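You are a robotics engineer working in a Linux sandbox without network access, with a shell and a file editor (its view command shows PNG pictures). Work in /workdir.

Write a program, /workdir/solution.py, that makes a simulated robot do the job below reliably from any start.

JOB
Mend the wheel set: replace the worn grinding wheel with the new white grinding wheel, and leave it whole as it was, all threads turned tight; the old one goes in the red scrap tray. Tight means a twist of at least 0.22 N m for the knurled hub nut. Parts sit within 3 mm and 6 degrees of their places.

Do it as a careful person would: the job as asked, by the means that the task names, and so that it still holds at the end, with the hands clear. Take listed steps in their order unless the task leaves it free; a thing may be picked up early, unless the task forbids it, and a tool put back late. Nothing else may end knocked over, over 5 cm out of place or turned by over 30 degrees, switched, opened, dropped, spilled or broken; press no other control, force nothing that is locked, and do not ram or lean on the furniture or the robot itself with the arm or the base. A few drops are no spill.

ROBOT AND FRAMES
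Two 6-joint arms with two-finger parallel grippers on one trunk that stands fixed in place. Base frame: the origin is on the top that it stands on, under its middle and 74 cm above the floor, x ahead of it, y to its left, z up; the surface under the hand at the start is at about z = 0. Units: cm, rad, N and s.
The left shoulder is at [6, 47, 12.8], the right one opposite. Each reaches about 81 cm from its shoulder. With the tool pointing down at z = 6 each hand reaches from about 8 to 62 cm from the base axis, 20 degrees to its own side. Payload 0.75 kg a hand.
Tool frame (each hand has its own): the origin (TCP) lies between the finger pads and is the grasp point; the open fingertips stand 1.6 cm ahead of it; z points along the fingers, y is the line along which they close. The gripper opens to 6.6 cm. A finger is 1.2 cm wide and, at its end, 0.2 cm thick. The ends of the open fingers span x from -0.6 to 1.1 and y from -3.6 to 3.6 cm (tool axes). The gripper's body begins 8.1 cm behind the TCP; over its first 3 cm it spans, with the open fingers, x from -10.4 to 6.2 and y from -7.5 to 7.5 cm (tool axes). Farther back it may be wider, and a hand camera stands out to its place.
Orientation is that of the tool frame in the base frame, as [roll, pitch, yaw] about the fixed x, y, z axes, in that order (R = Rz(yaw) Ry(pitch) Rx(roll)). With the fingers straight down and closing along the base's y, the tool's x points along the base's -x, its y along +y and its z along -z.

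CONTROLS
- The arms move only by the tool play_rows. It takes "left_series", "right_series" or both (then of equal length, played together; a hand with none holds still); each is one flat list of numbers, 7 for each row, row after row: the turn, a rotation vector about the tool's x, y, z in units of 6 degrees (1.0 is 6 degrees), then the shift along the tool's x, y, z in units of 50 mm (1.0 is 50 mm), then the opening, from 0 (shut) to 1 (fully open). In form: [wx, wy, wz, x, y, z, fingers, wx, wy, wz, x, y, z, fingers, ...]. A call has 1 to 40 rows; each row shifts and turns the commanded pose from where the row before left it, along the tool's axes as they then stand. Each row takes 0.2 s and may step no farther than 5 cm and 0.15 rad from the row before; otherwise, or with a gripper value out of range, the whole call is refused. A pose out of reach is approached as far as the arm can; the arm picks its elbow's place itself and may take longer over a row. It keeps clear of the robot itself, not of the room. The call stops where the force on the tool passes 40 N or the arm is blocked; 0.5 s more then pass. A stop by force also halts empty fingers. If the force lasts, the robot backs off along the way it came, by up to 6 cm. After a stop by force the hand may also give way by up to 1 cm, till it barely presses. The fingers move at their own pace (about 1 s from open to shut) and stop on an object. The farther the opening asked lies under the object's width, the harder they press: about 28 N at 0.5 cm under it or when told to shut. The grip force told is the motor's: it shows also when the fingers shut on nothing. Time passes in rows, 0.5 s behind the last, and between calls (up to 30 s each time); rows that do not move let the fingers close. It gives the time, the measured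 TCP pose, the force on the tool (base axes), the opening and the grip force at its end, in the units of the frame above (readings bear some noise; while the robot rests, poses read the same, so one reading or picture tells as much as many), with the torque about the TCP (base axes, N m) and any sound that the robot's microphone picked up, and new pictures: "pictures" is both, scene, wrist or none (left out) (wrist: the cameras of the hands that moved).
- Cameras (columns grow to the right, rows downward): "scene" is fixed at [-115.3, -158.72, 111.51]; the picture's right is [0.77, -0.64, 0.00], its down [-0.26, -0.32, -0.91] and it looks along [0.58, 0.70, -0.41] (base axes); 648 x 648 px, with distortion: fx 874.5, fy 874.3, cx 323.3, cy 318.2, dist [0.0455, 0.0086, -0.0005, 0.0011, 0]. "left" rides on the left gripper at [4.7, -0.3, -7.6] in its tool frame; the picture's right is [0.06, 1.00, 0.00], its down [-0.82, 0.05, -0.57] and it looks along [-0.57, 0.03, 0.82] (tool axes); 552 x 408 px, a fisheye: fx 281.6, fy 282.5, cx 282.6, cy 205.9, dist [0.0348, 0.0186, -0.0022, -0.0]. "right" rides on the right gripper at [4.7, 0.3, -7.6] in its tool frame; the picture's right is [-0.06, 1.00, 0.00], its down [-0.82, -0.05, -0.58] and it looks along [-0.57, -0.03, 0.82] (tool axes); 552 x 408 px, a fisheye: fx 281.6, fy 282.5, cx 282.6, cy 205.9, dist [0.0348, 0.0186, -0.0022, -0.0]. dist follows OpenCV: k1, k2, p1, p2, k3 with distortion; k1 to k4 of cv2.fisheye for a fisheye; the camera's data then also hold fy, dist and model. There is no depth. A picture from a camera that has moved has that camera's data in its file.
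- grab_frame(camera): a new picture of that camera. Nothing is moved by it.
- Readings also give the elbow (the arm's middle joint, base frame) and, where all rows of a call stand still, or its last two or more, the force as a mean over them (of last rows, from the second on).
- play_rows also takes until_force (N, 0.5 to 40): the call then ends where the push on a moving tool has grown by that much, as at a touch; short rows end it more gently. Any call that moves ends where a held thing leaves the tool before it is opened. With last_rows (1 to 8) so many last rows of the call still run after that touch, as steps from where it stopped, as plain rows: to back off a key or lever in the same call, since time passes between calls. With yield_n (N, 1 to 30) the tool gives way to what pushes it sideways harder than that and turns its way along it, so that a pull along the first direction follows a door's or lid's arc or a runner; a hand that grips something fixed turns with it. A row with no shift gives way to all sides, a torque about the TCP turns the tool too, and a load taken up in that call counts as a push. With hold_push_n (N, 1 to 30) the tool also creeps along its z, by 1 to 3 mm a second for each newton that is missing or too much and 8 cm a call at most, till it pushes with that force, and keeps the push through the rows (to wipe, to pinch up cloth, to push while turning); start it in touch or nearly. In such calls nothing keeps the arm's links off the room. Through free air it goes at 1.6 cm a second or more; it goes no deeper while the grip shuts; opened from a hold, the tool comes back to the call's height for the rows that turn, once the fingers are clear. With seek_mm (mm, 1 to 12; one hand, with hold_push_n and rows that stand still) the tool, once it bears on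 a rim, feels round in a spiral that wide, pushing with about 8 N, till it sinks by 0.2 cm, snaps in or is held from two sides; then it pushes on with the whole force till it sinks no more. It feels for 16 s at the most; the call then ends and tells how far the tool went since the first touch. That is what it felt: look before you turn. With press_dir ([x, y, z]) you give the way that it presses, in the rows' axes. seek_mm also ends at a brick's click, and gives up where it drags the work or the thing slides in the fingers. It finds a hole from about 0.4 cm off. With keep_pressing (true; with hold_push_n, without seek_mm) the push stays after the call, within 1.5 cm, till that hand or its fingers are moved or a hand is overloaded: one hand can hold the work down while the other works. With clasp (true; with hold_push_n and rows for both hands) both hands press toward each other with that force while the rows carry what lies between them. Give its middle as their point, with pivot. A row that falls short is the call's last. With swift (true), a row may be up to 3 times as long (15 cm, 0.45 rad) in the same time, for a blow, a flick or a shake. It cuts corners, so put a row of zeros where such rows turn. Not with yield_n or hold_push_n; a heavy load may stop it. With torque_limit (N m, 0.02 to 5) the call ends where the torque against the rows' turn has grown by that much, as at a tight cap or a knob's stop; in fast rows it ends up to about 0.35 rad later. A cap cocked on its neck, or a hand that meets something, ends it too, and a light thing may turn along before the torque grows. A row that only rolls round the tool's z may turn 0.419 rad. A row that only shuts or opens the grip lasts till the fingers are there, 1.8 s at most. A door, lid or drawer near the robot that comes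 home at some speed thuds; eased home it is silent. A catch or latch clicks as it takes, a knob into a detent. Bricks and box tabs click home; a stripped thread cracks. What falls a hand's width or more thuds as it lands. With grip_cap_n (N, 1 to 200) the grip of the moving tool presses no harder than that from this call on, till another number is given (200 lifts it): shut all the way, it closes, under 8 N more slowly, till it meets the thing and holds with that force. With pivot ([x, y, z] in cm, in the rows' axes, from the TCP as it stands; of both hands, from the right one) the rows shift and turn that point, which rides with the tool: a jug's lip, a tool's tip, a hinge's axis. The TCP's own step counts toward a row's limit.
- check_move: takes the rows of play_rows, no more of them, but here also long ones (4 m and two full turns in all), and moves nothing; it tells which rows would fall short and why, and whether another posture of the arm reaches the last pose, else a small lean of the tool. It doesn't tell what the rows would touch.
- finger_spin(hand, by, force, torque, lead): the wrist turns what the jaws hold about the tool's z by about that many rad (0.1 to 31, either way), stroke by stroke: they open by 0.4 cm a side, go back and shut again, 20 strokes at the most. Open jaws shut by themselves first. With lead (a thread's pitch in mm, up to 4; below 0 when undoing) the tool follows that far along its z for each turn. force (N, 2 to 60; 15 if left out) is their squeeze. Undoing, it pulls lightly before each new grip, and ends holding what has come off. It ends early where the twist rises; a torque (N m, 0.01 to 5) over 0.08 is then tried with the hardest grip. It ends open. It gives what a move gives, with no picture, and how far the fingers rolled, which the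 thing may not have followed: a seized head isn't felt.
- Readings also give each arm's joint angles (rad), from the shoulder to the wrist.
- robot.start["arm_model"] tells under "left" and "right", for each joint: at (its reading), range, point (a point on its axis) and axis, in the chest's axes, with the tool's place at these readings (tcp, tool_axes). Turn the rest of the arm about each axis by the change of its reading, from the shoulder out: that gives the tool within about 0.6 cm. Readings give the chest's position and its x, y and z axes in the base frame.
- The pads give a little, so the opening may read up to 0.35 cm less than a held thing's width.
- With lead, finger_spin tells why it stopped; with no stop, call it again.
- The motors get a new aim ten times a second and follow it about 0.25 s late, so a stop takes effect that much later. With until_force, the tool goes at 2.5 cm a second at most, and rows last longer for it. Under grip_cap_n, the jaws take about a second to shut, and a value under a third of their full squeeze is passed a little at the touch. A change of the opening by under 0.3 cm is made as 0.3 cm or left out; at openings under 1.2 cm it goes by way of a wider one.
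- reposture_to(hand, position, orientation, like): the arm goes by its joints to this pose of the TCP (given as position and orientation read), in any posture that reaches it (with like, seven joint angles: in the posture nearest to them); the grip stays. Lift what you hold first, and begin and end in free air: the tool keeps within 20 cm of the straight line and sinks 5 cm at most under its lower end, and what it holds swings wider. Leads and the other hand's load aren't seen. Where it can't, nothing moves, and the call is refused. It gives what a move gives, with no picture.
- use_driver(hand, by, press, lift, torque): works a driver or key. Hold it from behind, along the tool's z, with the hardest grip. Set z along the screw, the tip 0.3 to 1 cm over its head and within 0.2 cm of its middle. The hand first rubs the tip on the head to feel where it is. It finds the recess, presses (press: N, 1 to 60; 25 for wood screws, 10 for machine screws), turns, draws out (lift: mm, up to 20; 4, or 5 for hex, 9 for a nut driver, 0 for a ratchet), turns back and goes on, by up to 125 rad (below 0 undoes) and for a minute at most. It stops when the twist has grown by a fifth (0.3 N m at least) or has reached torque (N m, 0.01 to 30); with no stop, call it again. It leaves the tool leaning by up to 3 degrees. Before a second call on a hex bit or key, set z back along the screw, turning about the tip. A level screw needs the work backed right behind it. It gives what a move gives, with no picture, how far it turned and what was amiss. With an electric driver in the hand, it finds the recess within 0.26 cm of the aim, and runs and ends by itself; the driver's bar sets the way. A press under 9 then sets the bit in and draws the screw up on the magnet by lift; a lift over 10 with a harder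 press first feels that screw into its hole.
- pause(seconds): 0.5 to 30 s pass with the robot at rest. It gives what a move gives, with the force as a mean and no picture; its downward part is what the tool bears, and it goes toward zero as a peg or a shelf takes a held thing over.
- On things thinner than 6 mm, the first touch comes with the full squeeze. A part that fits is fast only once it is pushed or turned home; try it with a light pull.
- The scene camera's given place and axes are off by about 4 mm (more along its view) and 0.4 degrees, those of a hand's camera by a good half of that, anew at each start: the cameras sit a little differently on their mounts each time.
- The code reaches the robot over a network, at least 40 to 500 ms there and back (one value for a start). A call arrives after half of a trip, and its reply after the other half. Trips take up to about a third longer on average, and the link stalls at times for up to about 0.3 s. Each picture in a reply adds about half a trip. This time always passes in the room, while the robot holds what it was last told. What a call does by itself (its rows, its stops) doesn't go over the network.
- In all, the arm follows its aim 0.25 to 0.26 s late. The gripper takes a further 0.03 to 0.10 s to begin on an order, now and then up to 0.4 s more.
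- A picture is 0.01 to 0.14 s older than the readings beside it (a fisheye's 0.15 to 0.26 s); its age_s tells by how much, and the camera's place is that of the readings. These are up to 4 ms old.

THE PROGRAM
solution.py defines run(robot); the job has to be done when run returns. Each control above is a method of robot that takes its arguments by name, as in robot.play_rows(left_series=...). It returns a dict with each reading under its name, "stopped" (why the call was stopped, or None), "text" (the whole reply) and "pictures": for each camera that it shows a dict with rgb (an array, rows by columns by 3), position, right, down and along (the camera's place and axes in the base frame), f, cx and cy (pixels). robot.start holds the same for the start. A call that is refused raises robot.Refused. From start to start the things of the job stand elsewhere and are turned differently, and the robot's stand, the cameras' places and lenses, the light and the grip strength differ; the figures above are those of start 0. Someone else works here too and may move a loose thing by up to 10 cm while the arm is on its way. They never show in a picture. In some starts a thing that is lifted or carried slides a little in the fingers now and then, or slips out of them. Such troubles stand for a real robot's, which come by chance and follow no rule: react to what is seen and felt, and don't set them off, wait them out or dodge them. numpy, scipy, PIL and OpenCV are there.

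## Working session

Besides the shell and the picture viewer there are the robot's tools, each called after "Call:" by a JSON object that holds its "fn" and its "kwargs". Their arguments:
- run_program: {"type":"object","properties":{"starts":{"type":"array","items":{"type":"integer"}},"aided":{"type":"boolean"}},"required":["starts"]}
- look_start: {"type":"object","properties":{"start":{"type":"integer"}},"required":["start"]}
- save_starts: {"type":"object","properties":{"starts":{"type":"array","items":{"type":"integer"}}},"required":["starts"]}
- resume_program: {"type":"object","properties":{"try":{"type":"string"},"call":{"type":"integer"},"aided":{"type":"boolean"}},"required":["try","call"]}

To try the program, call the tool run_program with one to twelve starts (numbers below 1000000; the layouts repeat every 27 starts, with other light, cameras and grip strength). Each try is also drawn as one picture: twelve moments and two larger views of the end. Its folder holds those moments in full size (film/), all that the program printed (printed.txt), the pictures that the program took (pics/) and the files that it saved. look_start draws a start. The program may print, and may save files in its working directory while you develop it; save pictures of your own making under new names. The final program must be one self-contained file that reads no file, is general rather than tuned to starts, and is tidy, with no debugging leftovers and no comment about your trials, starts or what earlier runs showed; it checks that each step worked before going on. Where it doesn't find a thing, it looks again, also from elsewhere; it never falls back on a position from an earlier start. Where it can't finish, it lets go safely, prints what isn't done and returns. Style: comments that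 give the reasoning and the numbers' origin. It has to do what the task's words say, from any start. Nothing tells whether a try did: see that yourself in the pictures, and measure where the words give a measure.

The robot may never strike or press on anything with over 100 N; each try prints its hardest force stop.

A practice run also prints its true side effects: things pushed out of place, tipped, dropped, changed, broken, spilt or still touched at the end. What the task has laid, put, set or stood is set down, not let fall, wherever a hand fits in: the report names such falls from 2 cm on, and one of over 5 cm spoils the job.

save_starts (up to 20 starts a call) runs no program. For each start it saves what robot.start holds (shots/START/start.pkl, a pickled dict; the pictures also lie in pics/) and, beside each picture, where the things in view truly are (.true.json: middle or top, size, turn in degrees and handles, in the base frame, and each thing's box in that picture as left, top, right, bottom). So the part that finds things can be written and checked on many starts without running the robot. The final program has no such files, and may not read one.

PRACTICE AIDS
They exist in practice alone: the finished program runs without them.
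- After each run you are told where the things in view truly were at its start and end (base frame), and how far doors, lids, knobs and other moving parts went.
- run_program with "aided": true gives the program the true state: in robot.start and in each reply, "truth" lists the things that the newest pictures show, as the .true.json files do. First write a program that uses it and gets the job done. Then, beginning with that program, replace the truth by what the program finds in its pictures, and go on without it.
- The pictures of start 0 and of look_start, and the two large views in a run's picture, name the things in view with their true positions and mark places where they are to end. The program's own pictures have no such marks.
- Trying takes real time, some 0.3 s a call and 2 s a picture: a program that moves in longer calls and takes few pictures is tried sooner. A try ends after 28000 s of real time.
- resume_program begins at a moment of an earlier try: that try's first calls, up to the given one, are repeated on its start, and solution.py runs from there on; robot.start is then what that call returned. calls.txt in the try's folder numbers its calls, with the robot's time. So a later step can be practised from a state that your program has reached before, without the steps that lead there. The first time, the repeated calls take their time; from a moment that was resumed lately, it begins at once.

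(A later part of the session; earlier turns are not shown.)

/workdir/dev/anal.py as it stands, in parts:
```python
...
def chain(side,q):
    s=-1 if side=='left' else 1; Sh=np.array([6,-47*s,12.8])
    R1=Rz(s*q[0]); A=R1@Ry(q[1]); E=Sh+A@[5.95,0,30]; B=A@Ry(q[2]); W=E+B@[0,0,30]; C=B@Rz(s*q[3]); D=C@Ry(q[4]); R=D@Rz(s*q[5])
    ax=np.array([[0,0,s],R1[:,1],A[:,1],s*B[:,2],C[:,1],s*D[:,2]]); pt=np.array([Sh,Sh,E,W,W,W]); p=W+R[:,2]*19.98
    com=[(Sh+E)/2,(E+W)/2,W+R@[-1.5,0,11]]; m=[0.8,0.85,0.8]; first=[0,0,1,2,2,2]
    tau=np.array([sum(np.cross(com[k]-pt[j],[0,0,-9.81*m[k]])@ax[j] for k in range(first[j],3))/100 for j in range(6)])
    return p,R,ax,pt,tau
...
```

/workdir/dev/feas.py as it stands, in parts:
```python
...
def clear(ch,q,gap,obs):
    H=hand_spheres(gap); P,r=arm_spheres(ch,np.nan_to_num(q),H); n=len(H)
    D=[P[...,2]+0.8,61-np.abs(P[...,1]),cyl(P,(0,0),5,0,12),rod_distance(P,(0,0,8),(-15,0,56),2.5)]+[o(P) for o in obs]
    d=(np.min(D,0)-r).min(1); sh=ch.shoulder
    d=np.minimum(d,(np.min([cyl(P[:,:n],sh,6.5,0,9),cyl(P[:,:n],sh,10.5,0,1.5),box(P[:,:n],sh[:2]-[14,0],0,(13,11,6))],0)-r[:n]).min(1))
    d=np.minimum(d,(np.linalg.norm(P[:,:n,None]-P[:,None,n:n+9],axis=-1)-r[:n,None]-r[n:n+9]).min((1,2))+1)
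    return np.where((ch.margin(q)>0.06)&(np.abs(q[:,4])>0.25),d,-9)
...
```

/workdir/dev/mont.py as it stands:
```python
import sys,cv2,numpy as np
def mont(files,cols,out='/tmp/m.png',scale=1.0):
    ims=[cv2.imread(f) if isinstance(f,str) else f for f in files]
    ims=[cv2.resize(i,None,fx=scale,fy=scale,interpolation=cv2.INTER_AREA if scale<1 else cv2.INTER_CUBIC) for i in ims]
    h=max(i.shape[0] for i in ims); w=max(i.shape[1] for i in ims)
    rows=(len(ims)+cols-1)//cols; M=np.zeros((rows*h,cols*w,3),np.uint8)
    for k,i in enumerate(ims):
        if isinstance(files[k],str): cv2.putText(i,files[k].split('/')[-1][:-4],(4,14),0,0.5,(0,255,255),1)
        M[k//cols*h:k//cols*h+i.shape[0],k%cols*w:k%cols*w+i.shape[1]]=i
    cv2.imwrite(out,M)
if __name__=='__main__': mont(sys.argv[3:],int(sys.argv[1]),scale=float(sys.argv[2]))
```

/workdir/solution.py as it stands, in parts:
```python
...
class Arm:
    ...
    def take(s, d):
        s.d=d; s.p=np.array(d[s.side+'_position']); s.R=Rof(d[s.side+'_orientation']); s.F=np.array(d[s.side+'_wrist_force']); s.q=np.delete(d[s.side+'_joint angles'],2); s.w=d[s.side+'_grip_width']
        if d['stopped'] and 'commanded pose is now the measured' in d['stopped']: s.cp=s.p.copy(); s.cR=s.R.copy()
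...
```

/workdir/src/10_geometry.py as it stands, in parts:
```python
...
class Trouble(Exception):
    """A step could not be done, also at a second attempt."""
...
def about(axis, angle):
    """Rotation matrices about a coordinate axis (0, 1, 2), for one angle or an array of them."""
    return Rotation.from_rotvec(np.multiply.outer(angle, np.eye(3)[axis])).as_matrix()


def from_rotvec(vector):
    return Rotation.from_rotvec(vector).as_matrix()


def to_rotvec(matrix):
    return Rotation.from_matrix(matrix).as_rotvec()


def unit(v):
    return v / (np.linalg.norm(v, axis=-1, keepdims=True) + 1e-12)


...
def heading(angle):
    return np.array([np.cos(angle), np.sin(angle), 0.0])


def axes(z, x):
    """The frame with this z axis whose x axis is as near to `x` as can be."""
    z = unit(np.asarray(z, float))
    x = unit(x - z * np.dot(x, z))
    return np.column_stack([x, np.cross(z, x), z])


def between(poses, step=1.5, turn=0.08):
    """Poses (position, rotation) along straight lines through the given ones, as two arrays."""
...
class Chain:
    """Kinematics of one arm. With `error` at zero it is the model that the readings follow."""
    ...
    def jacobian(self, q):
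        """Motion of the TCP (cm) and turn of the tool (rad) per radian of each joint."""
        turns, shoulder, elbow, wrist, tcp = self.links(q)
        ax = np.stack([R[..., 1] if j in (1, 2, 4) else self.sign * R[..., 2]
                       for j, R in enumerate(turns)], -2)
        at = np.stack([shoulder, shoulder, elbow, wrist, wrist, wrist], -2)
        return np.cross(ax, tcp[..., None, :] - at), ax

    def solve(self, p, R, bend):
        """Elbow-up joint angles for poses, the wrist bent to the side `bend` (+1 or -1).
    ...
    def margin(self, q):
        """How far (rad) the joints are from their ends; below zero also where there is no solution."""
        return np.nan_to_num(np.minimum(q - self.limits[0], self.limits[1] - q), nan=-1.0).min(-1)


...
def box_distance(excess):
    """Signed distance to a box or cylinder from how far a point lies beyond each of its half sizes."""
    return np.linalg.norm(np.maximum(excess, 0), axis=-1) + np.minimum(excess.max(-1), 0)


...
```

```bash
cd /workdir; cat > src/20_things.py <<'EOF'


# ---------------------------------------------------------------- the things

# Colours (RGB) of upward faces in even light; pictures are scaled so that the bench has its one.
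COLOURS = {"bench": (140, 165, 195), "pink": (230, 155, 165), "label": (45, 85, 160),
           "white": (225, 224, 216), "black": (45, 45, 47), "brass": (160, 110, 35),
           "steel": (150, 150, 150), "green": (25, 95, 50), "worn": (75, 72, 65),
           "blue": (25, 45, 100), "red": (150, 20, 25), "grey": (130, 130, 128)}


def disc(radius, foot, top, colour, bore=0.0):
    return ("disc", (radius, bore), foot, top, colour)


def block(half_x, half_y, foot, top, colour):
    return ("block", (half_x, half_y), foot, top, colour)


def wheel_shape(colour):
    """150 x 13 x 31.75 mm, as printed on the wheels' labels."""
    return [disc(7.5, 0, 1.3, colour, 1.7), disc(3.97, 1.3, 1.31, "label", 1.7)]


# Sizes in cm, each thing from the middle of its foot.
SHAPES = {
    "hub": [block(6, 6, 0, 1.05, "blue"), disc(2.4, 1.05, 5.9, "blue"), disc(2.9, 5.9, 6.9, "steel"),
            disc(1.55, 6.9, 14.9, "steel"), disc(1.2, 14.9, 16.8, "steel")],
    "worn wheel": wheel_shape("worn"), "white wheel": wheel_shape("white"),
    "pink wheel": wheel_shape("pink"),
    "spacer": [disc(2.9, 0, 2.5, "green", 1.7)], "flange": [disc(2.9, 0, 1.6, "steel", 1.7)],
    "collar": [disc(2.25, 0, 1.5, "brass", 1.7)], "nut": [disc(2.48, 0, 2.0, "black", 1.4)],
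    "rest": [disc(4.5, 0, 0.63, "black"), disc(2.8, 0.63, 3.4, "white"), disc(1.2, 3.4, 4.3, "white")],
    "tray": [block(10, 11, 0, 3, "red")],
    "mast foot": [disc(5.0, 0, 8, "grey")], "mast": [disc(3.0, 0, 52, "blue")],
}

# Height of each part's foot on the hub: the hub's shoulder plus the parts under it.
SEATS = {"worn wheel": 6.9, "white wheel": 6.9, "spacer": 8.2, "pink wheel": 10.7, "flange": 12.0,
         "collar": 13.6, "nut": 15.15}


class Thing:
    """A thing of known shape and its pose. Only `outlined` things are matched with pictures."""

    def __init__(self, name, p, R=None, outlined=True):
        self.name, self.pieces, self.outlined = name, SHAPES[name], outlined
        self.p, self.R = np.array(p, float), np.eye(3) if R is None else R
        self.radius, self.height = self.pieces[0][1][0], self.pieces[0][3]

    def distance(self, P):
        X = (P - self.p) @ self.R
        radial = np.hypot(X[..., 0], X[..., 1])[..., None]
        found = []
        for kind, size, foot, top, _ in self.pieces:
            across = radial - size[0] if kind == "disc" else np.abs(X[..., :2]) - size
            along = np.abs(X[..., 2:] - (foot + top) / 2) - (top - foot) / 2
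            found.append(box_distance(np.concatenate([across, along], -1)))
        return np.min(found, 0)

    def outline(self, eye, step):
        """Points on all edges that `eye` might see, and the edges' directions (own frame)."""
        eye = (eye - self.p) @ self.R
        points, tangents = [], []

        def line(a, b):
            count = int(np.linalg.norm(b - a) / step)
            points.append(a + np.outer((np.arange(count) + 0.5) / max(count, 1), b - a))
            tangents.append(np.tile(unit(b - a), (count, 1)))

        def circle(radius, z):
            t = np.linspace(0, 2 * np.pi, max(12, int(2 * np.pi * radius / step)), endpoint=False)
            points.append(np.column_stack([radius * np.cos(t), radius * np.sin(t), z + 0 * t]))
            tangents.append(np.column_stack([-np.sin(t), np.cos(t), 0 * t]))

        for kind, size, foot, top, _ in self.pieces:
            for z in (top, foot) if top - foot > 0.1 else (top,):
                if kind == "block":
                    corners = np.array([(x * size[0], y * size[1], z)
                                        for x, y in ((1, 1), (1, -1), (-1, -1), (-1, 1))])
                    for i in range(4):
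                        line(corners[i], corners[i - 1])
                else:
                    for radius in filter(None, size):
                        circle(radius, z)
            if kind == "disc" and np.hypot(*eye[:2]) > size[0]:
                for side in (-1, 1):
                    t = np.arctan2(eye[1], eye[0]) + side * np.arccos(size[0] / np.hypot(*eye[:2]))
                    line(size[0] * heading(t) + foot * UP, size[0] * heading(t) + top * UP)
        return np.vstack(points), np.vstack(tangents)


def cast_rays(things, eye, rays):
    """For each ray: how far it goes, the colour it meets and a number for that face (0: bench)."""
    depth = np.where(rays[:, 2] < -1e-6, eye[2] / np.maximum(-rays[:, 2], 1e-6), 1e4)
    colour = np.tile(np.array(COLOURS["bench"], float), (len(rays), 1))
    face, number = np.zeros(len(rays), int), 0
    for thing in things:
        o, d = (eye - thing.p) @ thing.R, rays @ thing.R
        d = np.where(np.abs(d) < 1e-9, 1e-9, d)
        a, b = d[:, 0] ** 2 + d[:, 1] ** 2, d[:, :2] @ o[:2]

        def through_tube(radius):
            square = b * b - a * (o[:2] @ o[:2] - radius ** 2)
            root = np.sqrt(np.maximum(square, 0))
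            return (-b - root) / a, np.where(square > 0, (root - b) / a, -1e5)

        for kind, size, foot, top, name in thing.pieces:
            number += 2
            near, far = np.sort([(foot - o[2]) / d[:, 2], (top - o[2]) / d[:, 2]], axis=0)
            if kind == "disc":
                enter, leave = through_tube(size[0])
            else:
                walls = np.sort([(s * np.array(size) - o[:2]) / d[:, :2] for s in (-1, 1)], axis=0)
                enter, leave = walls[0].max(1), walls[1].min(1)
            t = np.maximum(near, enter)
            if kind == "disc" and size[1]:
                enter, out = through_tube(size[1])
                t = np.where((enter < t) & (t < out), out, t)
            hit = (t < np.minimum(far, leave)) & (t > 0) & (t < depth)
            upright = (t > near)[hit]
            depth[hit], face[hit] = t[hit], number + upright
            colour[hit] = np.outer(np.where(upright, 0.72, 1.0), COLOURS[name])  # sides get less light
    return depth, colour, face
EOF
cat > src/30_vision.py <<'EOF'


# ---------------------------------------------------------------- pictures

# The hull of one finger in the tool frame (x, y beyond its inner tip, z).
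FINGER_HULL = np.array([(-0.6, 0, 1.7), (0.7, 0, 1.7), (0.7, 0.3, 1.7), (3.4, 0.4, -4.8), (3.4, 2.9, -4.8),
                        (-3, 0.4, -5.5), (-3, 2.9, -5.5), (-2.4, 0.5, -8), (-2.4, 3, -8), (2, 3, -7)])


def tint(colour):
    """A colour without its brightness; the offset keeps the grain of dark pixels out of it."""
    return unit(colour + 12.0)


def likeness(colour, expected):
    return np.exp(-np.square(tint(colour) - tint(expected)).sum(-1) / 0.04)


def camera_axes(picture):
    left, _, right = np.linalg.svd(np.column_stack([picture[k] for k in ("right", "down", "along")]))
    return left @ right


class View:
    """A picture and where its camera stood.

    A hand's camera stands where the arm's calibrated chain puts it, plus a `slack` (shift and
    turn) of its own; the scene camera has only the slack."""

    def __init__(self, picture, arm=None):
        self.picture, self.arm = picture, arm
        self.rgb = picture["rgb"].astype(np.float32)
        self.clear = np.ones(self.rgb.shape[:2], bool)
        self.slack = np.zeros(6)
        self.q = None if arm is None else arm.q.copy()
        self.place()
        if arm is not None:
            self.mask_fingers(arm.gap)

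    def mounted(self):
        if self.arm is None:
            return np.array(self.picture["position"], float), camera_axes(self.picture)
        p, R = self.arm.chain.pose(self.q)
        error = self.arm.chain.error
        return p + R @ (self.arm.camera_p + error[11:14]), R @ from_rotvec(error[14:]) @ self.arm.camera_R

    def place(self):
        p, R = self.mounted()
        self.p, self.R = p + self.slack[:3], from_rotvec(self.slack[3:]) @ R

    def error_jacobian(self):
        """How the camera shifts and turns with each of the arm's error figures."""
        error, columns = self.arm.chain.error, []
        p, R = self.mounted()
        for i in range(len(error)):
            error[i] += 1e-4
            p1, R1 = self.mounted()
            error[i] -= 1e-4
            columns.append(np.r_[p1 - p, to_rotvec(R1 @ R.T)] / 1e-4)
        return np.array(columns).T

    def mask_fingers(self, gap):
        p, R = self.arm.chain.pose(self.q)
        mask = np.zeros(self.clear.shape, np.uint8)
        for side in (-1, 1):
            hull = (FINGER_HULL + [0, gap / 2, 0]) * [1, side, 1]
            points = np.array([a + t * (b - a) for a in hull for b in hull for t in (0, 0.25, 0.5)])
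            cv2.fillConvexPoly(mask, cv2.convexHull(self.project(points @ R.T + p).astype(np.int32)), 1)
        self.clear = cv2.dilate(mask, np.ones((17, 17), np.uint8)) == 0

    def lens(self, X):
        picture, k = self.picture, self.picture["dist"]
        if picture["model"] == "fisheye":
            r = np.hypot(X[..., 0], X[..., 1]) + 1e-9
            t = np.arctan2(r, X[..., 2])
            s = t * np.polyval([k[3], k[2], k[1], k[0], 1], t * t) / r
            x, y = X[..., 0] * s, X[..., 1] * s
        else:
            a, b = (X[..., i] / np.maximum(X[..., 2], 1e-3) for i in (0, 1))
            r2 = a * a + b * b
            s = np.polyval([k[4], k[1], k[0], 1], r2)
            x = a * s + 2 * k[2] * a * b + k[3] * (r2 + 2 * a * a)
            y = b * s + 2 * k[3] * a * b + k[2] * (r2 + 2 * b * b)
        return np.stack([picture["cx"] + picture["f"] * x, picture["cy"] + picture["fy"] * y], -1)

    def project(self, P):
        return self.lens((P - self.p) @ self.R)

    def shows(self, uv, border=4):
        """Which pixel places lie in the picture and not behind the hand's own fingers."""
        limit = np.array(self.clear.shape[::-1]) - 1
        inside = ((uv > border) & (uv < limit - border)).all(-1)
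        at = np.clip(uv, 0, limit).round().astype(int)
        return inside & self.clear[at[..., 1], at[..., 0]]

    def sample(self, uv, image=None):
        uv = uv.astype(np.float32)
        return cv2.remap(self.rgb if image is None else image, uv[..., 0], uv[..., 1], cv2.INTER_LINEAR,
                         borderMode=cv2.BORDER_REPLICATE)


class Edges:
    """The edges of the things that a view should show, with the colours on their two sides."""

    def __init__(self, view, things, spacing=4.0):
        self.view = view
        pixel, rows = 1 / view.picture["f"], []
        for i, thing in enumerate(things):
            if thing.outlined:
                own, along = thing.outline(view.p, spacing * pixel * np.linalg.norm(thing.p - view.p))
                rows.append(np.column_stack([own, own @ thing.R.T + thing.p, along @ thing.R.T,
                                             np.full(len(own), i)]))
        rows = np.vstack(rows)
        rows = rows[view.shows(view.project(rows[:, 3:6]))]
        rays = unit(rows[:, 3:6] - view.p)
        across = unit(np.cross(rays, rows[:, 6:9]))
        depth = cast_rays(things, view.p, rays)[0]
        (_, a, face_a), (_, b, face_b), (_, _, wide_a), (_, _, wide_b) = (
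            cast_rays(things, view.p, rays + across * pixel * k) for k in (0.7, -0.7, 2.5, -2.5))
        # Keep edges that nothing hides and that have 2.5 pixels of one face on either side.
        keep = ((depth > np.linalg.norm(rows[:, 3:6] - view.p, axis=1) - 0.15) & (face_a != face_b)
                & (face_a == wide_a) & (face_b == wide_b))
        rows, self.a, self.b = rows[keep], a[keep], b[keep]
        self.own, self.P, self.thing = rows[:, :3], rows[:, 3:6], rows[:, 9].astype(int)
        self.uv = view.project(self.P)
        along = unit(view.project(self.P + 0.01 * rows[:, 6:9]) - self.uv)
        self.normal = along[:, ::-1] * [1, -1]
        outward = view.project(self.P + 0.01 * across[keep]) - self.uv
        self.normal *= np.sign((outward * self.normal).sum(1))[:, None]
        self.target, self.score = self.uv, np.zeros(len(rows))
        self.miss = self.weight = self.score

    def match(self, reach):
        """Find each edge in the picture within `reach` pixels along its normal."""
        if not len(self.uv):
            return
        s = np.arange(-reach - 3, reach + 3.01, 0.5)
        line = self.uv[:, None] + s[:, None] * self.normal[:, None]
        sideways = self.normal[:, None, ::-1] * [1, -1]
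        colours = np.mean([self.view.sample(line + k * sideways) for k in (-1.2, 0, 1.2)], 0)
        a = (colours[:, 9:-3] + colours[:, 8:-4] + colours[:, 7:-5]) / 3
        b = (colours[:, 3:-9] + colours[:, 4:-8] + colours[:, 5:-7]) / 3
        step, s = np.linalg.norm(a - b, axis=2), s[6:-6]
        like_a = likeness(colours[:, 11:-1], self.a[:, None])
        like_b = likeness(colours[:, 1:-11], self.b[:, None])
        sense = np.maximum((unit(a - b) * unit(self.a - self.b)[:, None]).sum(2), 0)
        contrast = np.tanh(step / (0.06 * np.linalg.norm(a + b, axis=2) + 5))
        score = contrast * (0.25 + 0.75 * sense) * (0.3 * (like_a + like_b) + 0.4 * like_a * like_b)
        peak = np.pad((step[:, 1:-1] >= step[:, :-2]) & (step[:, 1:-1] > step[:, 2:]), ((0, 0), (1, 1)))
        j = np.clip((score * peak * np.exp(-0.5 * (s / reach) ** 2)).argmax(1), 1, len(s) - 2)
        i = np.arange(len(j))
        before, at, after = step[i, j - 1], step[i, j], step[i, j + 1]
        offset = s[j] + 0.25 * np.clip((before - after) / np.minimum(before - 2 * at + after, -1e-6), -1, 1)
        self.target = self.uv + offset[:, None] * self.normal
        self.score = (score * peak)[i, j]

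    def agreement(self, uv, width):
        """How well the picture bears out the edges at trial places uv (trials, edges, 2)."""
        image = cv2.GaussianBlur(self.view.rgb, (0, 0), 0.4 * width)
        a, b = (self.view.sample(uv + k * width * self.normal, image) for k in (1, -1))
        rise = np.maximum(((a - b) * unit(self.a - self.b)).sum(2), 0)
        contrast = np.tanh(rise / (0.1 * np.linalg.norm(a + b, axis=2) + 8))
        return (contrast * likeness(a, self.a) * likeness(b, self.b)).sum(1)


def adjust(views, things, loose=(), slack=(0.03, 0.001), arms=(), reaches=(6, 4, 3, 2), edges=None):
    """Fit poses so that the things' edges fall on those in the pictures (robust Gauss-Newton).

    loose: (things that move as one, spreads of their shift and turn), one entry for each group.
    slack: spreads (cm, rad) of each hand camera's own shift and turn.
    arms: the arms whose error figures are fitted too.
    edges: matches to begin with. Returns the matches of each view."""
    first_view, first_arm = 6 * len(loose), 6 * (len(loose) + len(views))
    count = len(ERROR_SPREAD)
    # The scene camera's stated error is 4 mm, more along its view, and 0.4 degrees.
    spreads = np.concatenate([spread for _, spread in loose]
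                             + [np.repeat(slack if view.arm else (0.6, 0.008), 3) for view in views]
                             + [ERROR_SPREAD] * len(arms))
    stiffness = 1 / np.maximum(spreads, 1e-6) ** 2
    moved = np.zeros(first_view)
    for reach in reaches:
        if edges is None or reach is not reaches[0]:
            edges = [Edges(view, things) for view in views]
            for found in edges:
                found.match(reach)
        by_error = [view.error_jacobian() if view.arm in arms else None for view in views]
        for _ in range(4):
            H = np.diag(stiffness)
            g = -stiffness * np.concatenate([moved] + [view.slack for view in views]
                                            + [arm.chain.error for arm in arms])
            places, turns = np.array([t.p for t in things]), np.array([t.R for t in things])
            for k, (view, found) in enumerate(zip(views, edges)):
                P = places[found.thing] + np.einsum("nij,nj->ni", turns[found.thing], found.own)
                uv = view.project(P)
                G = np.stack([((view.project(P + 0.01 * e) - uv) * found.normal).sum(1) / 0.01
                              for e in np.eye(3)], 1)
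                found.miss = ((found.target - uv) * found.normal).sum(1)
                found.weight = found.score * (found.score > 0.12) / (1 + (found.miss / (0.3 * reach)) ** 2) ** 2
                J = np.zeros((len(P), len(g)))
                for i, (group, _) in enumerate(loose):
                    of = np.isin(found.thing, [things.index(t) for t in group])
                    J[of, 6 * i:6 * i + 6] = np.hstack([G, np.cross(P - group[0].p, G)])[of]
                camera = -np.hstack([G, np.cross(P - view.p, G)])
                J[:, first_view + 6 * k:first_view + 6 * k + 6] = camera
                if by_error[k] is not None:
                    at = first_arm + count * arms.index(view.arm)
                    J[:, at:at + count] = camera @ by_error[k]
                # Neighbouring edge points share their errors, so each counts as good to a pixel only.
                H += J.T @ (J * found.weight[:, None])
                g += J.T @ (found.miss * found.weight)
            step = np.linalg.solve(H, g)
            moved += step[:first_view]
            for i, (group, _) in enumerate(loose):
                pivot, turn = group[0].p, from_rotvec(step[6 * i + 3:6 * i + 6])
                for thing in group:
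                    thing.p, thing.R = pivot + turn @ (thing.p - pivot) + step[6 * i:6 * i + 3], turn @ thing.R
            for i, arm in enumerate(arms):
                arm.chain.error += step[first_arm + count * i:first_arm + count * (i + 1)]
            for k, view in enumerate(views):
                view.slack += step[first_view + 6 * k:first_view + 6 * k + 6]
                view.place()
    return edges


def aim_view(view, things, degrees):
    """Turn a camera whose pose is only roughly known till the things' edges fall into place."""
    edges = Edges(view, things, 7.0)
    if not len(edges.P):
        return
    rays, best = (edges.P - view.p) @ view.R, np.zeros(3)
    for span, step, width in ((degrees, 1.0, 5), (1.0, 0.4, 3)):
        grid = np.radians(np.arange(-span, span + 0.01, step))
        turns = np.stack(np.meshgrid(grid, grid, grid[::2]), -1).reshape(-1, 3) + best
        uv = view.lens(rays @ np.swapaxes(from_rotvec(turns), 1, 2))
        best = turns[edges.agreement(uv, width).argmax()]
    view.slack[3:] = to_rotvec(view.R @ from_rotvec(best).T @ view.mounted()[1].T)
    view.place()
EOF
cat > src/40_arm.py <<'EOF'


# ---------------------------------------------------------------- one arm

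# How far (rad) a joint's command has to lead before the joint overcomes its friction, and how far
# the unloaded joint hangs below its command; both are read off the joints' angles in free moves.
FRICTION = np.array([2, 16, 6, 2.5, 3, 3]) / 1000
SAG = np.array([0, 18, 6, 0, 0, 0]) / 1000
FULL_GAP = 6.6


class Arm:
    """Moves one arm in true coordinates.

    Rows are steps of the commanded pose, so that pose is tracked in `aim`. The commands lead the
    wanted joint angles by the friction (`rubbing`, -1 to 1 for each joint) and by `lead`, which
    is learned from the readings and holds the sag."""

    def __init__(self, robot, side):
        self.robot, self.side = robot, side
        self.as_read, self.chain = Chain(side, robot.start), Chain(side, robot.start)
        self.read(robot.start)
        p, R = self.aim = self.as_read.pose(self.q)
        picture = robot.start["pictures"][side]
        self.camera_p, self.camera_R = R.T @ (picture["position"] - p), R.T @ camera_axes(picture)
        self.opening, self.goal = self.gap, self.q.copy()
        self.lead, self.rubbing = -SAG, np.zeros(6)
        self.held = self.in_hand = None

    def read(self, reply):
        """Take over a reply's readings; the pose has finer digits than the joint angles."""
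        self.reply, side = reply, self.side
        q = np.delete(reply[side + "_joint angles"], 2)
        p, R = self.as_read.pose(q)
        shift, turn = self.as_read.jacobian(q)
        seen = Rotation.from_euler("xyz", reply[side + "_orientation"]).as_matrix()
        A = np.vstack([shift.T / 0.01, turn.T / 0.0005, np.eye(6) / 0.001])
        b = np.r_[(reply[side + "_position"] - p) / 0.01, to_rotvec(seen @ R.T) / 0.0005, np.zeros(6)]
        self.q = q + np.linalg.lstsq(A, b, rcond=None)[0]
        self.gap = reply[side + "_grip_width"]
        self.force = np.array(reply[side + "_wrist_force"])

    @property
    def pose(self):
        return self.chain.pose(self.q)

    @property
    def bend(self):
        return 1 if self.goal[4] > 0 else -1

    def lost_aim(self):
        """After a stop the robot sets the commanded pose to the measured one."""
        self.aim, self.goal, self.rubbing = self.as_read.pose(self.q), self.q.copy(), np.zeros(6)

    def play(self, path, openings=None, **options):
        """Run through joint angles, a row for each. Returns why the robot stopped, or None."""
        rows = []
        for i, q in enumerate(path):
            self.rubbing = np.clip(self.rubbing + (q - self.goal) / 0.003, -1, 1)
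            self.goal = np.array(q)
            if openings is not None:
                self.opening = openings[i]
            ps, Rs = between([self.aim, self.as_read.pose(q + self.lead + FRICTION * self.rubbing)], 4.5, 0.14)
            for k in range(1, len(ps)):
                rows.append(np.r_[to_rotvec(Rs[k - 1].T @ Rs[k]) / np.radians(6),
                                  (ps[k] - ps[k - 1]) @ Rs[k - 1] / 5, np.clip(self.opening / FULL_GAP, 0, 1)])
            self.aim = ps[-1], Rs[-1]
        for first in range(0, len(rows), 40):
            series = {self.side + "_series": np.ravel(rows[first:first + 40]).tolist()}
            self.read(self.robot.play_rows(**series, **options))
            if self.reply["stopped"] or "out of reach" in self.reply["text"]:
                self.lost_aim()
                return self.reply["stopped"] or "out of reach"
        return None

    def line(self, poses, step=1.5, turn=0.08):
        """Joint angles along straight lines from the present goal through true poses."""
        ps, Rs = between([self.chain.pose(self.goal)] + list(poses), step, turn)
        path = self.chain.solve(ps[1:], Rs[1:], self.bend)
        if (self.chain.margin(path) < 0).any():
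            raise Trouble(f"the {self.side} arm cannot reach a pose")
        return path

    def glide(self, *poses, step=1.5, turn=0.08, **options):
        return self.play(self.line(poses, step, turn), **options)

    def settle(self, p=None, R=None, within=0.08, tries=6):
        """In free air: go to a pose (the goal, if none is given) and correct what the joints lack."""
        if p is not None:
            self.glide((p, R))
        goal = self.goal.copy()
        p, R = self.chain.pose(goal)
        for _ in range(tries):
            self.lead = self.lead + 0.8 * (goal - self.q)
            now_p, now_R = self.pose
            if np.linalg.norm(now_p - p) < within and np.linalg.norm(to_rotvec(now_R @ R.T)) < 0.1 * within:
                break
            self.goal = self.q.copy()
            self.play([goal, goal])

    def swing(self, q):
        """Go to joint angles by the joints, which also passes through a straight wrist."""
        self.rubbing = np.clip(self.rubbing + (q - self.goal) / 0.003, -1, 1)
        command = q + self.lead + FRICTION * self.rubbing
        p, R = self.as_read.pose(command)
        self.read(self.robot.reposture_to(
            hand=self.side, position=p.tolist(), orientation=Rotation.from_matrix(R).as_euler("xyz").tolist(),
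            like=np.insert(command, 2, 0).tolist()))
        self.aim, self.goal = (p, R), np.array(q)
        if self.reply["stopped"]:
            self.lost_aim()
        return self.reply["stopped"]

    def fingers(self, opening, rows=1, **options):
        return self.play([self.goal] * rows, np.linspace(self.gap, opening, rows + 1)[1:], **options)

    def look(self):
        """A picture from this hand; the pause lets the arm rest for longer than the picture's age."""
        self.read(self.robot.pause(seconds=0.5))
        return View(self.robot.grab_frame(camera=self.side)["pictures"][self.side], self)
EOF
cat > dev/dbg.py <<'EOF'


import pickle, os, time
np.set_printoptions(precision=2, suppress=True, linewidth=190)
NAMES={'pink grinding wheel':'pink wheel','white grinding wheel':'white wheel','worn grinding wheel':'worn wheel','steel flange':'flange','brass thrust collar':'collar','knurled hub nut':'nut','green wheel spacer':'spacer','wheel rest':'rest','red scrap tray':'tray'}
def log(*a):
    with open('log.txt','a') as f: print(*a,file=f)
class Spy:
    """counts calls, keeps the newest truth"""
    def __init__(s,robot,n=0): s.r=robot; s.start=robot.start; s.Refused=robot.Refused; s.n=n; s.truth=robot.start.get('truth',[]); s.t=0
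    def __getattr__(s,name):
        def f(**kw):
            d=getattr(s.r,name)(**kw); s.n+=1
            if d.get('truth'): s.truth=d['truth']
            s.t=d.get('time_s',s.t)
            extra=[l for l in d['text'].split('\n') if not l.startswith(('left_','right_','chest','time_s','taken','left joints','right joints','truth'))]
            if extra or d['stopped']: log('   #%d %s'%(s.n,name),d['stopped'] or '',[e[:400] for e in extra if e not in str(d['stopped'])])
            return d
        return f
def true_of(spy,name):
    return [t for t in spy.truth if NAMES.get(t['name'])==name]
def draw(view,edges=None,k=1):
    im=cv2.resize(view.picture['rgb'][:,:,::-1],None,fx=k,fy=k,interpolation=cv2.INTER_CUBIC)
    if edges is not None:
        for (u,v),w in zip(edges.target-edges.miss[:,None]*edges.normal,edges.weight): cv2.circle(im,(int((u+.5)*k),int((v+.5)*k)),int(k>1),(0,255,0) if w>0.08 else (0,0,255),-1)
    return im
EOF
cat > dev/build.sh <<'EOF'
#!/bin/sh
# usage: build.sh [extra files]
cd /workdir; cat src/*.py "$@" > solution.py; python3 -m py_compile solution.py
EOF
chmod +x dev/build.sh
cat > dev/exp_common.py <<'EOF'

def say(A,tag=''):
    p,R=A.pose; gp,gR=A.chain.pose(A.goal)
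    log(tag,'#%d'%A.robot.n,A.side,'p',p,'err',p-gp,'rot',np.degrees(to_rotvec(R@gR.T)),'gap',A.gap,'F',A.force,'M',A.reply[A.side+'_moment'],'lead',(A.lead*1000).round())
def tr(robot,*names):
    robot.grab_frame(camera='scene')
    log('    truth',[(n,t['centre'],t['tilt'],t['yaw']) for n in names for t in true_of(robot,n)])
def save(robot,state,tag):
    for a in state['arms'].values(): a.robot=None
    pickle.dump((state,robot.n),open(tag+'.pkl','wb'))
    for a in state['arms'].values(): a.robot=robot
    log('saved',tag,'call',robot.n)
def load(robot,path):
    import sys
    class U(pickle.Unpickler):
        def find_class(s,m,n): return globals()[n] if n in('Arm','Chain','Thing','View','Job','Edges') else super().find_class(m,n)
    state,n=U(open(path,'rb')).load(); robot=Spy(robot,n)
    for a in state['arms'].values(): a.robot=robot
    return robot,state
def go(A,p,R,bend=None):
    qs=[A.chain.solve(np.array(p,float),R,b) for b in((1,-1) if bend is None else (bend,))]; qs=[q for q in qs if A.chain.margin(q)>0.03]
    A.swing(min(qs,key=lambda q:np.abs(q-A.q).sum()))
def rim(c,z,az,tilt,roll,back=0,r=6.4):
    u=heading(np.radians(az)); tilt=np.radians(tilt); R=axes(-u*np.cos(tilt)-UP*np.sin(tilt),roll*np.cross(UP,u))
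    return np.r_[c[:2],z]+u*(r+back),R
def down(az): return axes(-UP,heading(np.radians(az)))
EOF
cat > dev/exp1.py <<'EOF'
def run(robot):
    import sys,types
    m=types.ModuleType(__name__); m.__dict__.update(globals()); sys.modules[__name__]=m
    robot=Spy(robot); arms={s:Arm(robot,s) for s in('left','right')}; L,Rr=arms['left'],arms['right']
    S=np.r_[true_of(robot,'pink wheel')[0]['centre'][:2],0]
    things=[Thing('hub',S)]+[Thing(n,S+UP*SEATS[n]) for n in SEATS if n!='white wheel']
    for n in('white wheel','rest','tray'):
        for t in true_of(robot,n): things.append(Thing(NAMES[t['name']],t['centre'][:2]+[t['foot_top_z'][0]],about(2,np.radians(t['yaw']))))
    things+=[Thing('mast foot',[0,0,0],outlined=False),Thing('mast',[0,0,7],about(1,-0.3),outlined=False)]
    views=[]; edges=[]
    for A,sg in((L,1),(Rr,-1)):
        for dp,z,x in(((0,14,27),(0,-.2,-1),(0,1,0)),((10,12,25),(-.2,-.2,-1),(1,.3,0)),((-6,14,26),(0,-.3,-1),(-1,1,0)),((6,18,28),(0,-1,-.8),(1,0,0)),((-3,18,28),(0,-1,-.9),(-1,0,0)),((0,16,24),(0,-1,-1.6),(0,1,0))):
            f=np.array([1,sg,1]); go(A,S+f*dp,axes(f*z,f*np.array(x,float)),1)
            V=A.look(); aim_view(V,things,9); edges+=adjust([V],things,slack=(2,.1),reaches=(10,7,5,3)); views.append(V)
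        go(A,[30,47*sg,32],down(180),1)
    for V in views: V.slack[:]=0; V.place()
    edges=adjust(views,things,arms=[L,Rr],reaches=(100,),edges=edges); edges=adjust(views,things,arms=[L,Rr],reaches=(5,3,2))
    log('inl',np.array([np.mean(e.weight>.08) for e in edges]))
    for A in(L,Rr): e=A.chain.error; log(np.degrees(e[:6]),e[6:9],np.degrees(e[9:11]),e[11:14],np.degrees(e[14:]))
    state=dict(arms=arms,things=things,S=S); save(robot,state,'cal')
    A=L; go(A,S+UP*23,down(135),1); A.settle(); say(A,'hover'); A.look()
    A.settle(S+UP*16.6,down(135)); say(A,'at nut'); A.look()
    A.fingers(0); say(A,'shut'); A.look(); tr(robot,'nut')
    save(robot,state,'nut')
    d=robot.finger_spin(hand='left',by=-6.3,lead=-2.0,force=28); A.read(d); say(A,'spun'); tr(robot,'nut')
    d=robot.finger_spin(hand='left',by=-25,lead=-2.0,force=20); A.read(d); say(A,'spun'); tr(robot,'nut'); A.look()
EOF
dev/build.sh dev/dbg.py dev/exp_common.py dev/exp1.py
```

```text
(no output)
```

Call:
{"fn": "run_program", "kwargs": {"starts": [2], "aided": true}}

```text
start 2: the program ran to its end; ended at 241 s after 59 calls; force stops 0; side effects: none; picture: runs/009_start2/film.png
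truly, at the start (base frame, cm): white grinding wheel middle [4.1, 20.4, 4.1], turned -30.0 degrees; green wheel spacer middle [18.0, 7.5, 9.5], turned -90.0 degrees; pink grinding wheel middle [18.0, 7.5, 11.4], turned -90.0 degrees; steel flange middle [18.0, 7.5, 12.8], turned -90.0 degrees; brass thrust collar middle [18.0, 7.5, 14.4], turned -90.0 degrees; knurled hub nut middle [18.0, 7.5, 16.2], turned -90.0 degrees; worn grinding wheel middle [18.0, 7.5, 7.6], turned -90.0 degrees; scrap top [16.5, -24.3, 0.4], turned -109.0 degrees; wheel rest middle [33.0, 23.5, 2.3], turned -90.0 degrees; red scrap tray middle [16.5, -24.3, 1.5], turned -109.0 degrees; leaflet middle [56.8, -1.5, 13.3], turned -91.0 degrees; wheel rest middle [19.0, 38.5, 2.3], turned -90.0 degrees; wheel rest middle [4.1, 20.4, 2.3], turned -55.0 degrees
truly, at the end (base frame, cm): white grinding wheel middle [4.1, 20.4, 4.1], turned -30.0 degrees; green wheel spacer middle [18.0, 7.5, 9.5], turned -90.0 degrees; pink grinding wheel middle [18.0, 7.5, 11.4], turned -90.0 degrees; steel flange middle [18.0, 7.5, 12.8], turned -90.0 degrees; brass thrust collar middle [18.0, 7.5, 14.4], turned -90.0 degrees; knurled hub nut middle [18.0, 7.5, 16.4], turned -145.0 degrees; worn grinding wheel middle [18.0, 7.5, 7.6], turned -90.0 degrees; scrap top [16.5, -24.3, 0.4], turned -109.0 degrees; wheel rest middle [4.1, 20.4, 2.3], turned -55.0 degrees; wheel rest middle [33.0, 23.5, 2.3], turned -90.0 degrees; wheel rest middle [19.0, 38.5, 2.3], turned -90.0 degrees; red scrap tray middle [16.5, -24.3, 1.5], turned -109.0 degrees; leaflet middle [56.8, -1.5, 13.3], turned -91.0 degrees; safety goggles middle [58.0, -36.5, 3.7], turned -110.0 degrees
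```

```bash
cd /workdir; cat runs/009_start2/log.txt; python3 dev/mont.py 2 1 $(ls runs/009_start2/pics/*left.png | tail -n 4)
```

```text
inl [0.69 0.73 0.74 0.69 0.67 0.7  0.73 0.67 0.72 0.74 0.75 0.68]
[-0.5  -0.03 -0.06  1.79 -1.07  0.9 ] [-0.36  0.19 -0.13] [-0.14 -0.19] [0.07 0.16 0.12] [ 0.12 -0.06 -0.02]
[-0.02  0.5  -0.35 -0.03 -0.29  0.1 ] [-0.21  0.03  0.04] [-0.12 -0.48] [-0.02  0.12  0.05] [ 0.   -0.12 -0.01]
saved cal call 38
hover #43 left p [18.04  7.52 23.03] err [0.04 0.02 0.03] rot [0.12 0.09 0.02] gap 6.6 F [ 0.2 -3.9 -1.2] M [0.13, 0.05, 0.05] lead [ -0. -24.  -3.   0.  -6.   1.]
at nut #47 left p [18.07  7.52 16.62] err [0.07 0.02 0.02] rot [-0.22 -0.1   0.02] gap 6.6 F [ 0.3 -1.   4.3] M [0.03, 0.04, 0.01] lead [  2. -18.  -6.   1.   0.  -2.]
shut #50 left p [18.    7.58 16.49] err [ 0.    0.08 -0.11] rot [ 0.13 -0.05 -0.05] gap 4.95 F [-1.3  7.9 -0.6] M [-0.44, 0.07, 0.05] lead [  2. -18.  -6.   1.   0.  -2.]
    truth [('nut', [18.0, 7.5, 16.2], 0, -90.0)]
saved nut call 53
   #54 finger_spin  ['fingers rolled: -2.164', 'strokes: 6']
spun #54 left p [18.06  7.57 16.1 ] err [ 0.06  0.07 -0.5 ] rot [  1.72  -0.36 120.04] gap 6.6 F [-0.1  2.8 -1.8] M [-0.15, -0.05, -0.02] lead [  2. -18.  -6.   1.   0.  -2.]
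    truth [('nut', [18.0, 7.5, 16.2], 0, 34.0)]
   #56 finger_spin  ['fingers rolled: -9.442', 'strokes: 5']
spun #56 left p [18.06  7.64 16.29] err [ 0.06  0.14 -0.31] rot [  2.57  -0.68 128.42] gap 6.57 F [ 0.9 -0.5  0.1] M [-0.06, 0.0, -0.05] lead [  2. -18.  -6.   1.   0.  -2.]
    truth [('nut', [18.0, 7.5, 16.4], 0, -145.0)]
```

```bash
cd /workdir; ls; ls src dev runs; wc -l src/* dev/*.py
```

```text
__pycache__
dev
pics
runs
shots
solution.py
src
start0
dev:
anal.py
anal2.py
base0.py
base1.py
build.sh
cam0.py
coll0.py
dbg.py
dims.py
exp1.py
exp_common.py
feas.py
fitlog.py
kin.py
layouts.py
mont.py
vis1.py

runs:
002_start1
004_start0
005_start4
006_start4
006_start9
007_start3
008_start3
009_start2

src:
10_geometry.py
20_things.py
30_vision.py
40_arm.py
  164 src/10_geometry.py
  124 src/20_things.py
  237 src/30_vision.py
  120 src/40_arm.py
   33 dev/anal.py
   36 dev/anal2.py
   28 dev/base0.py
   56 dev/base1.py
   12 dev/cam0.py
   32 dev/coll0.py
   26 dev/dbg.py
   20 dev/dims.py
   26 dev/exp1.py
   26 dev/exp_common.py
   42 dev/feas.py
   13 dev/fitlog.py
   18 dev/kin.py
   11 dev/layouts.py
   11 dev/mont.py
  133 dev/vis1.py
 1168 total
```

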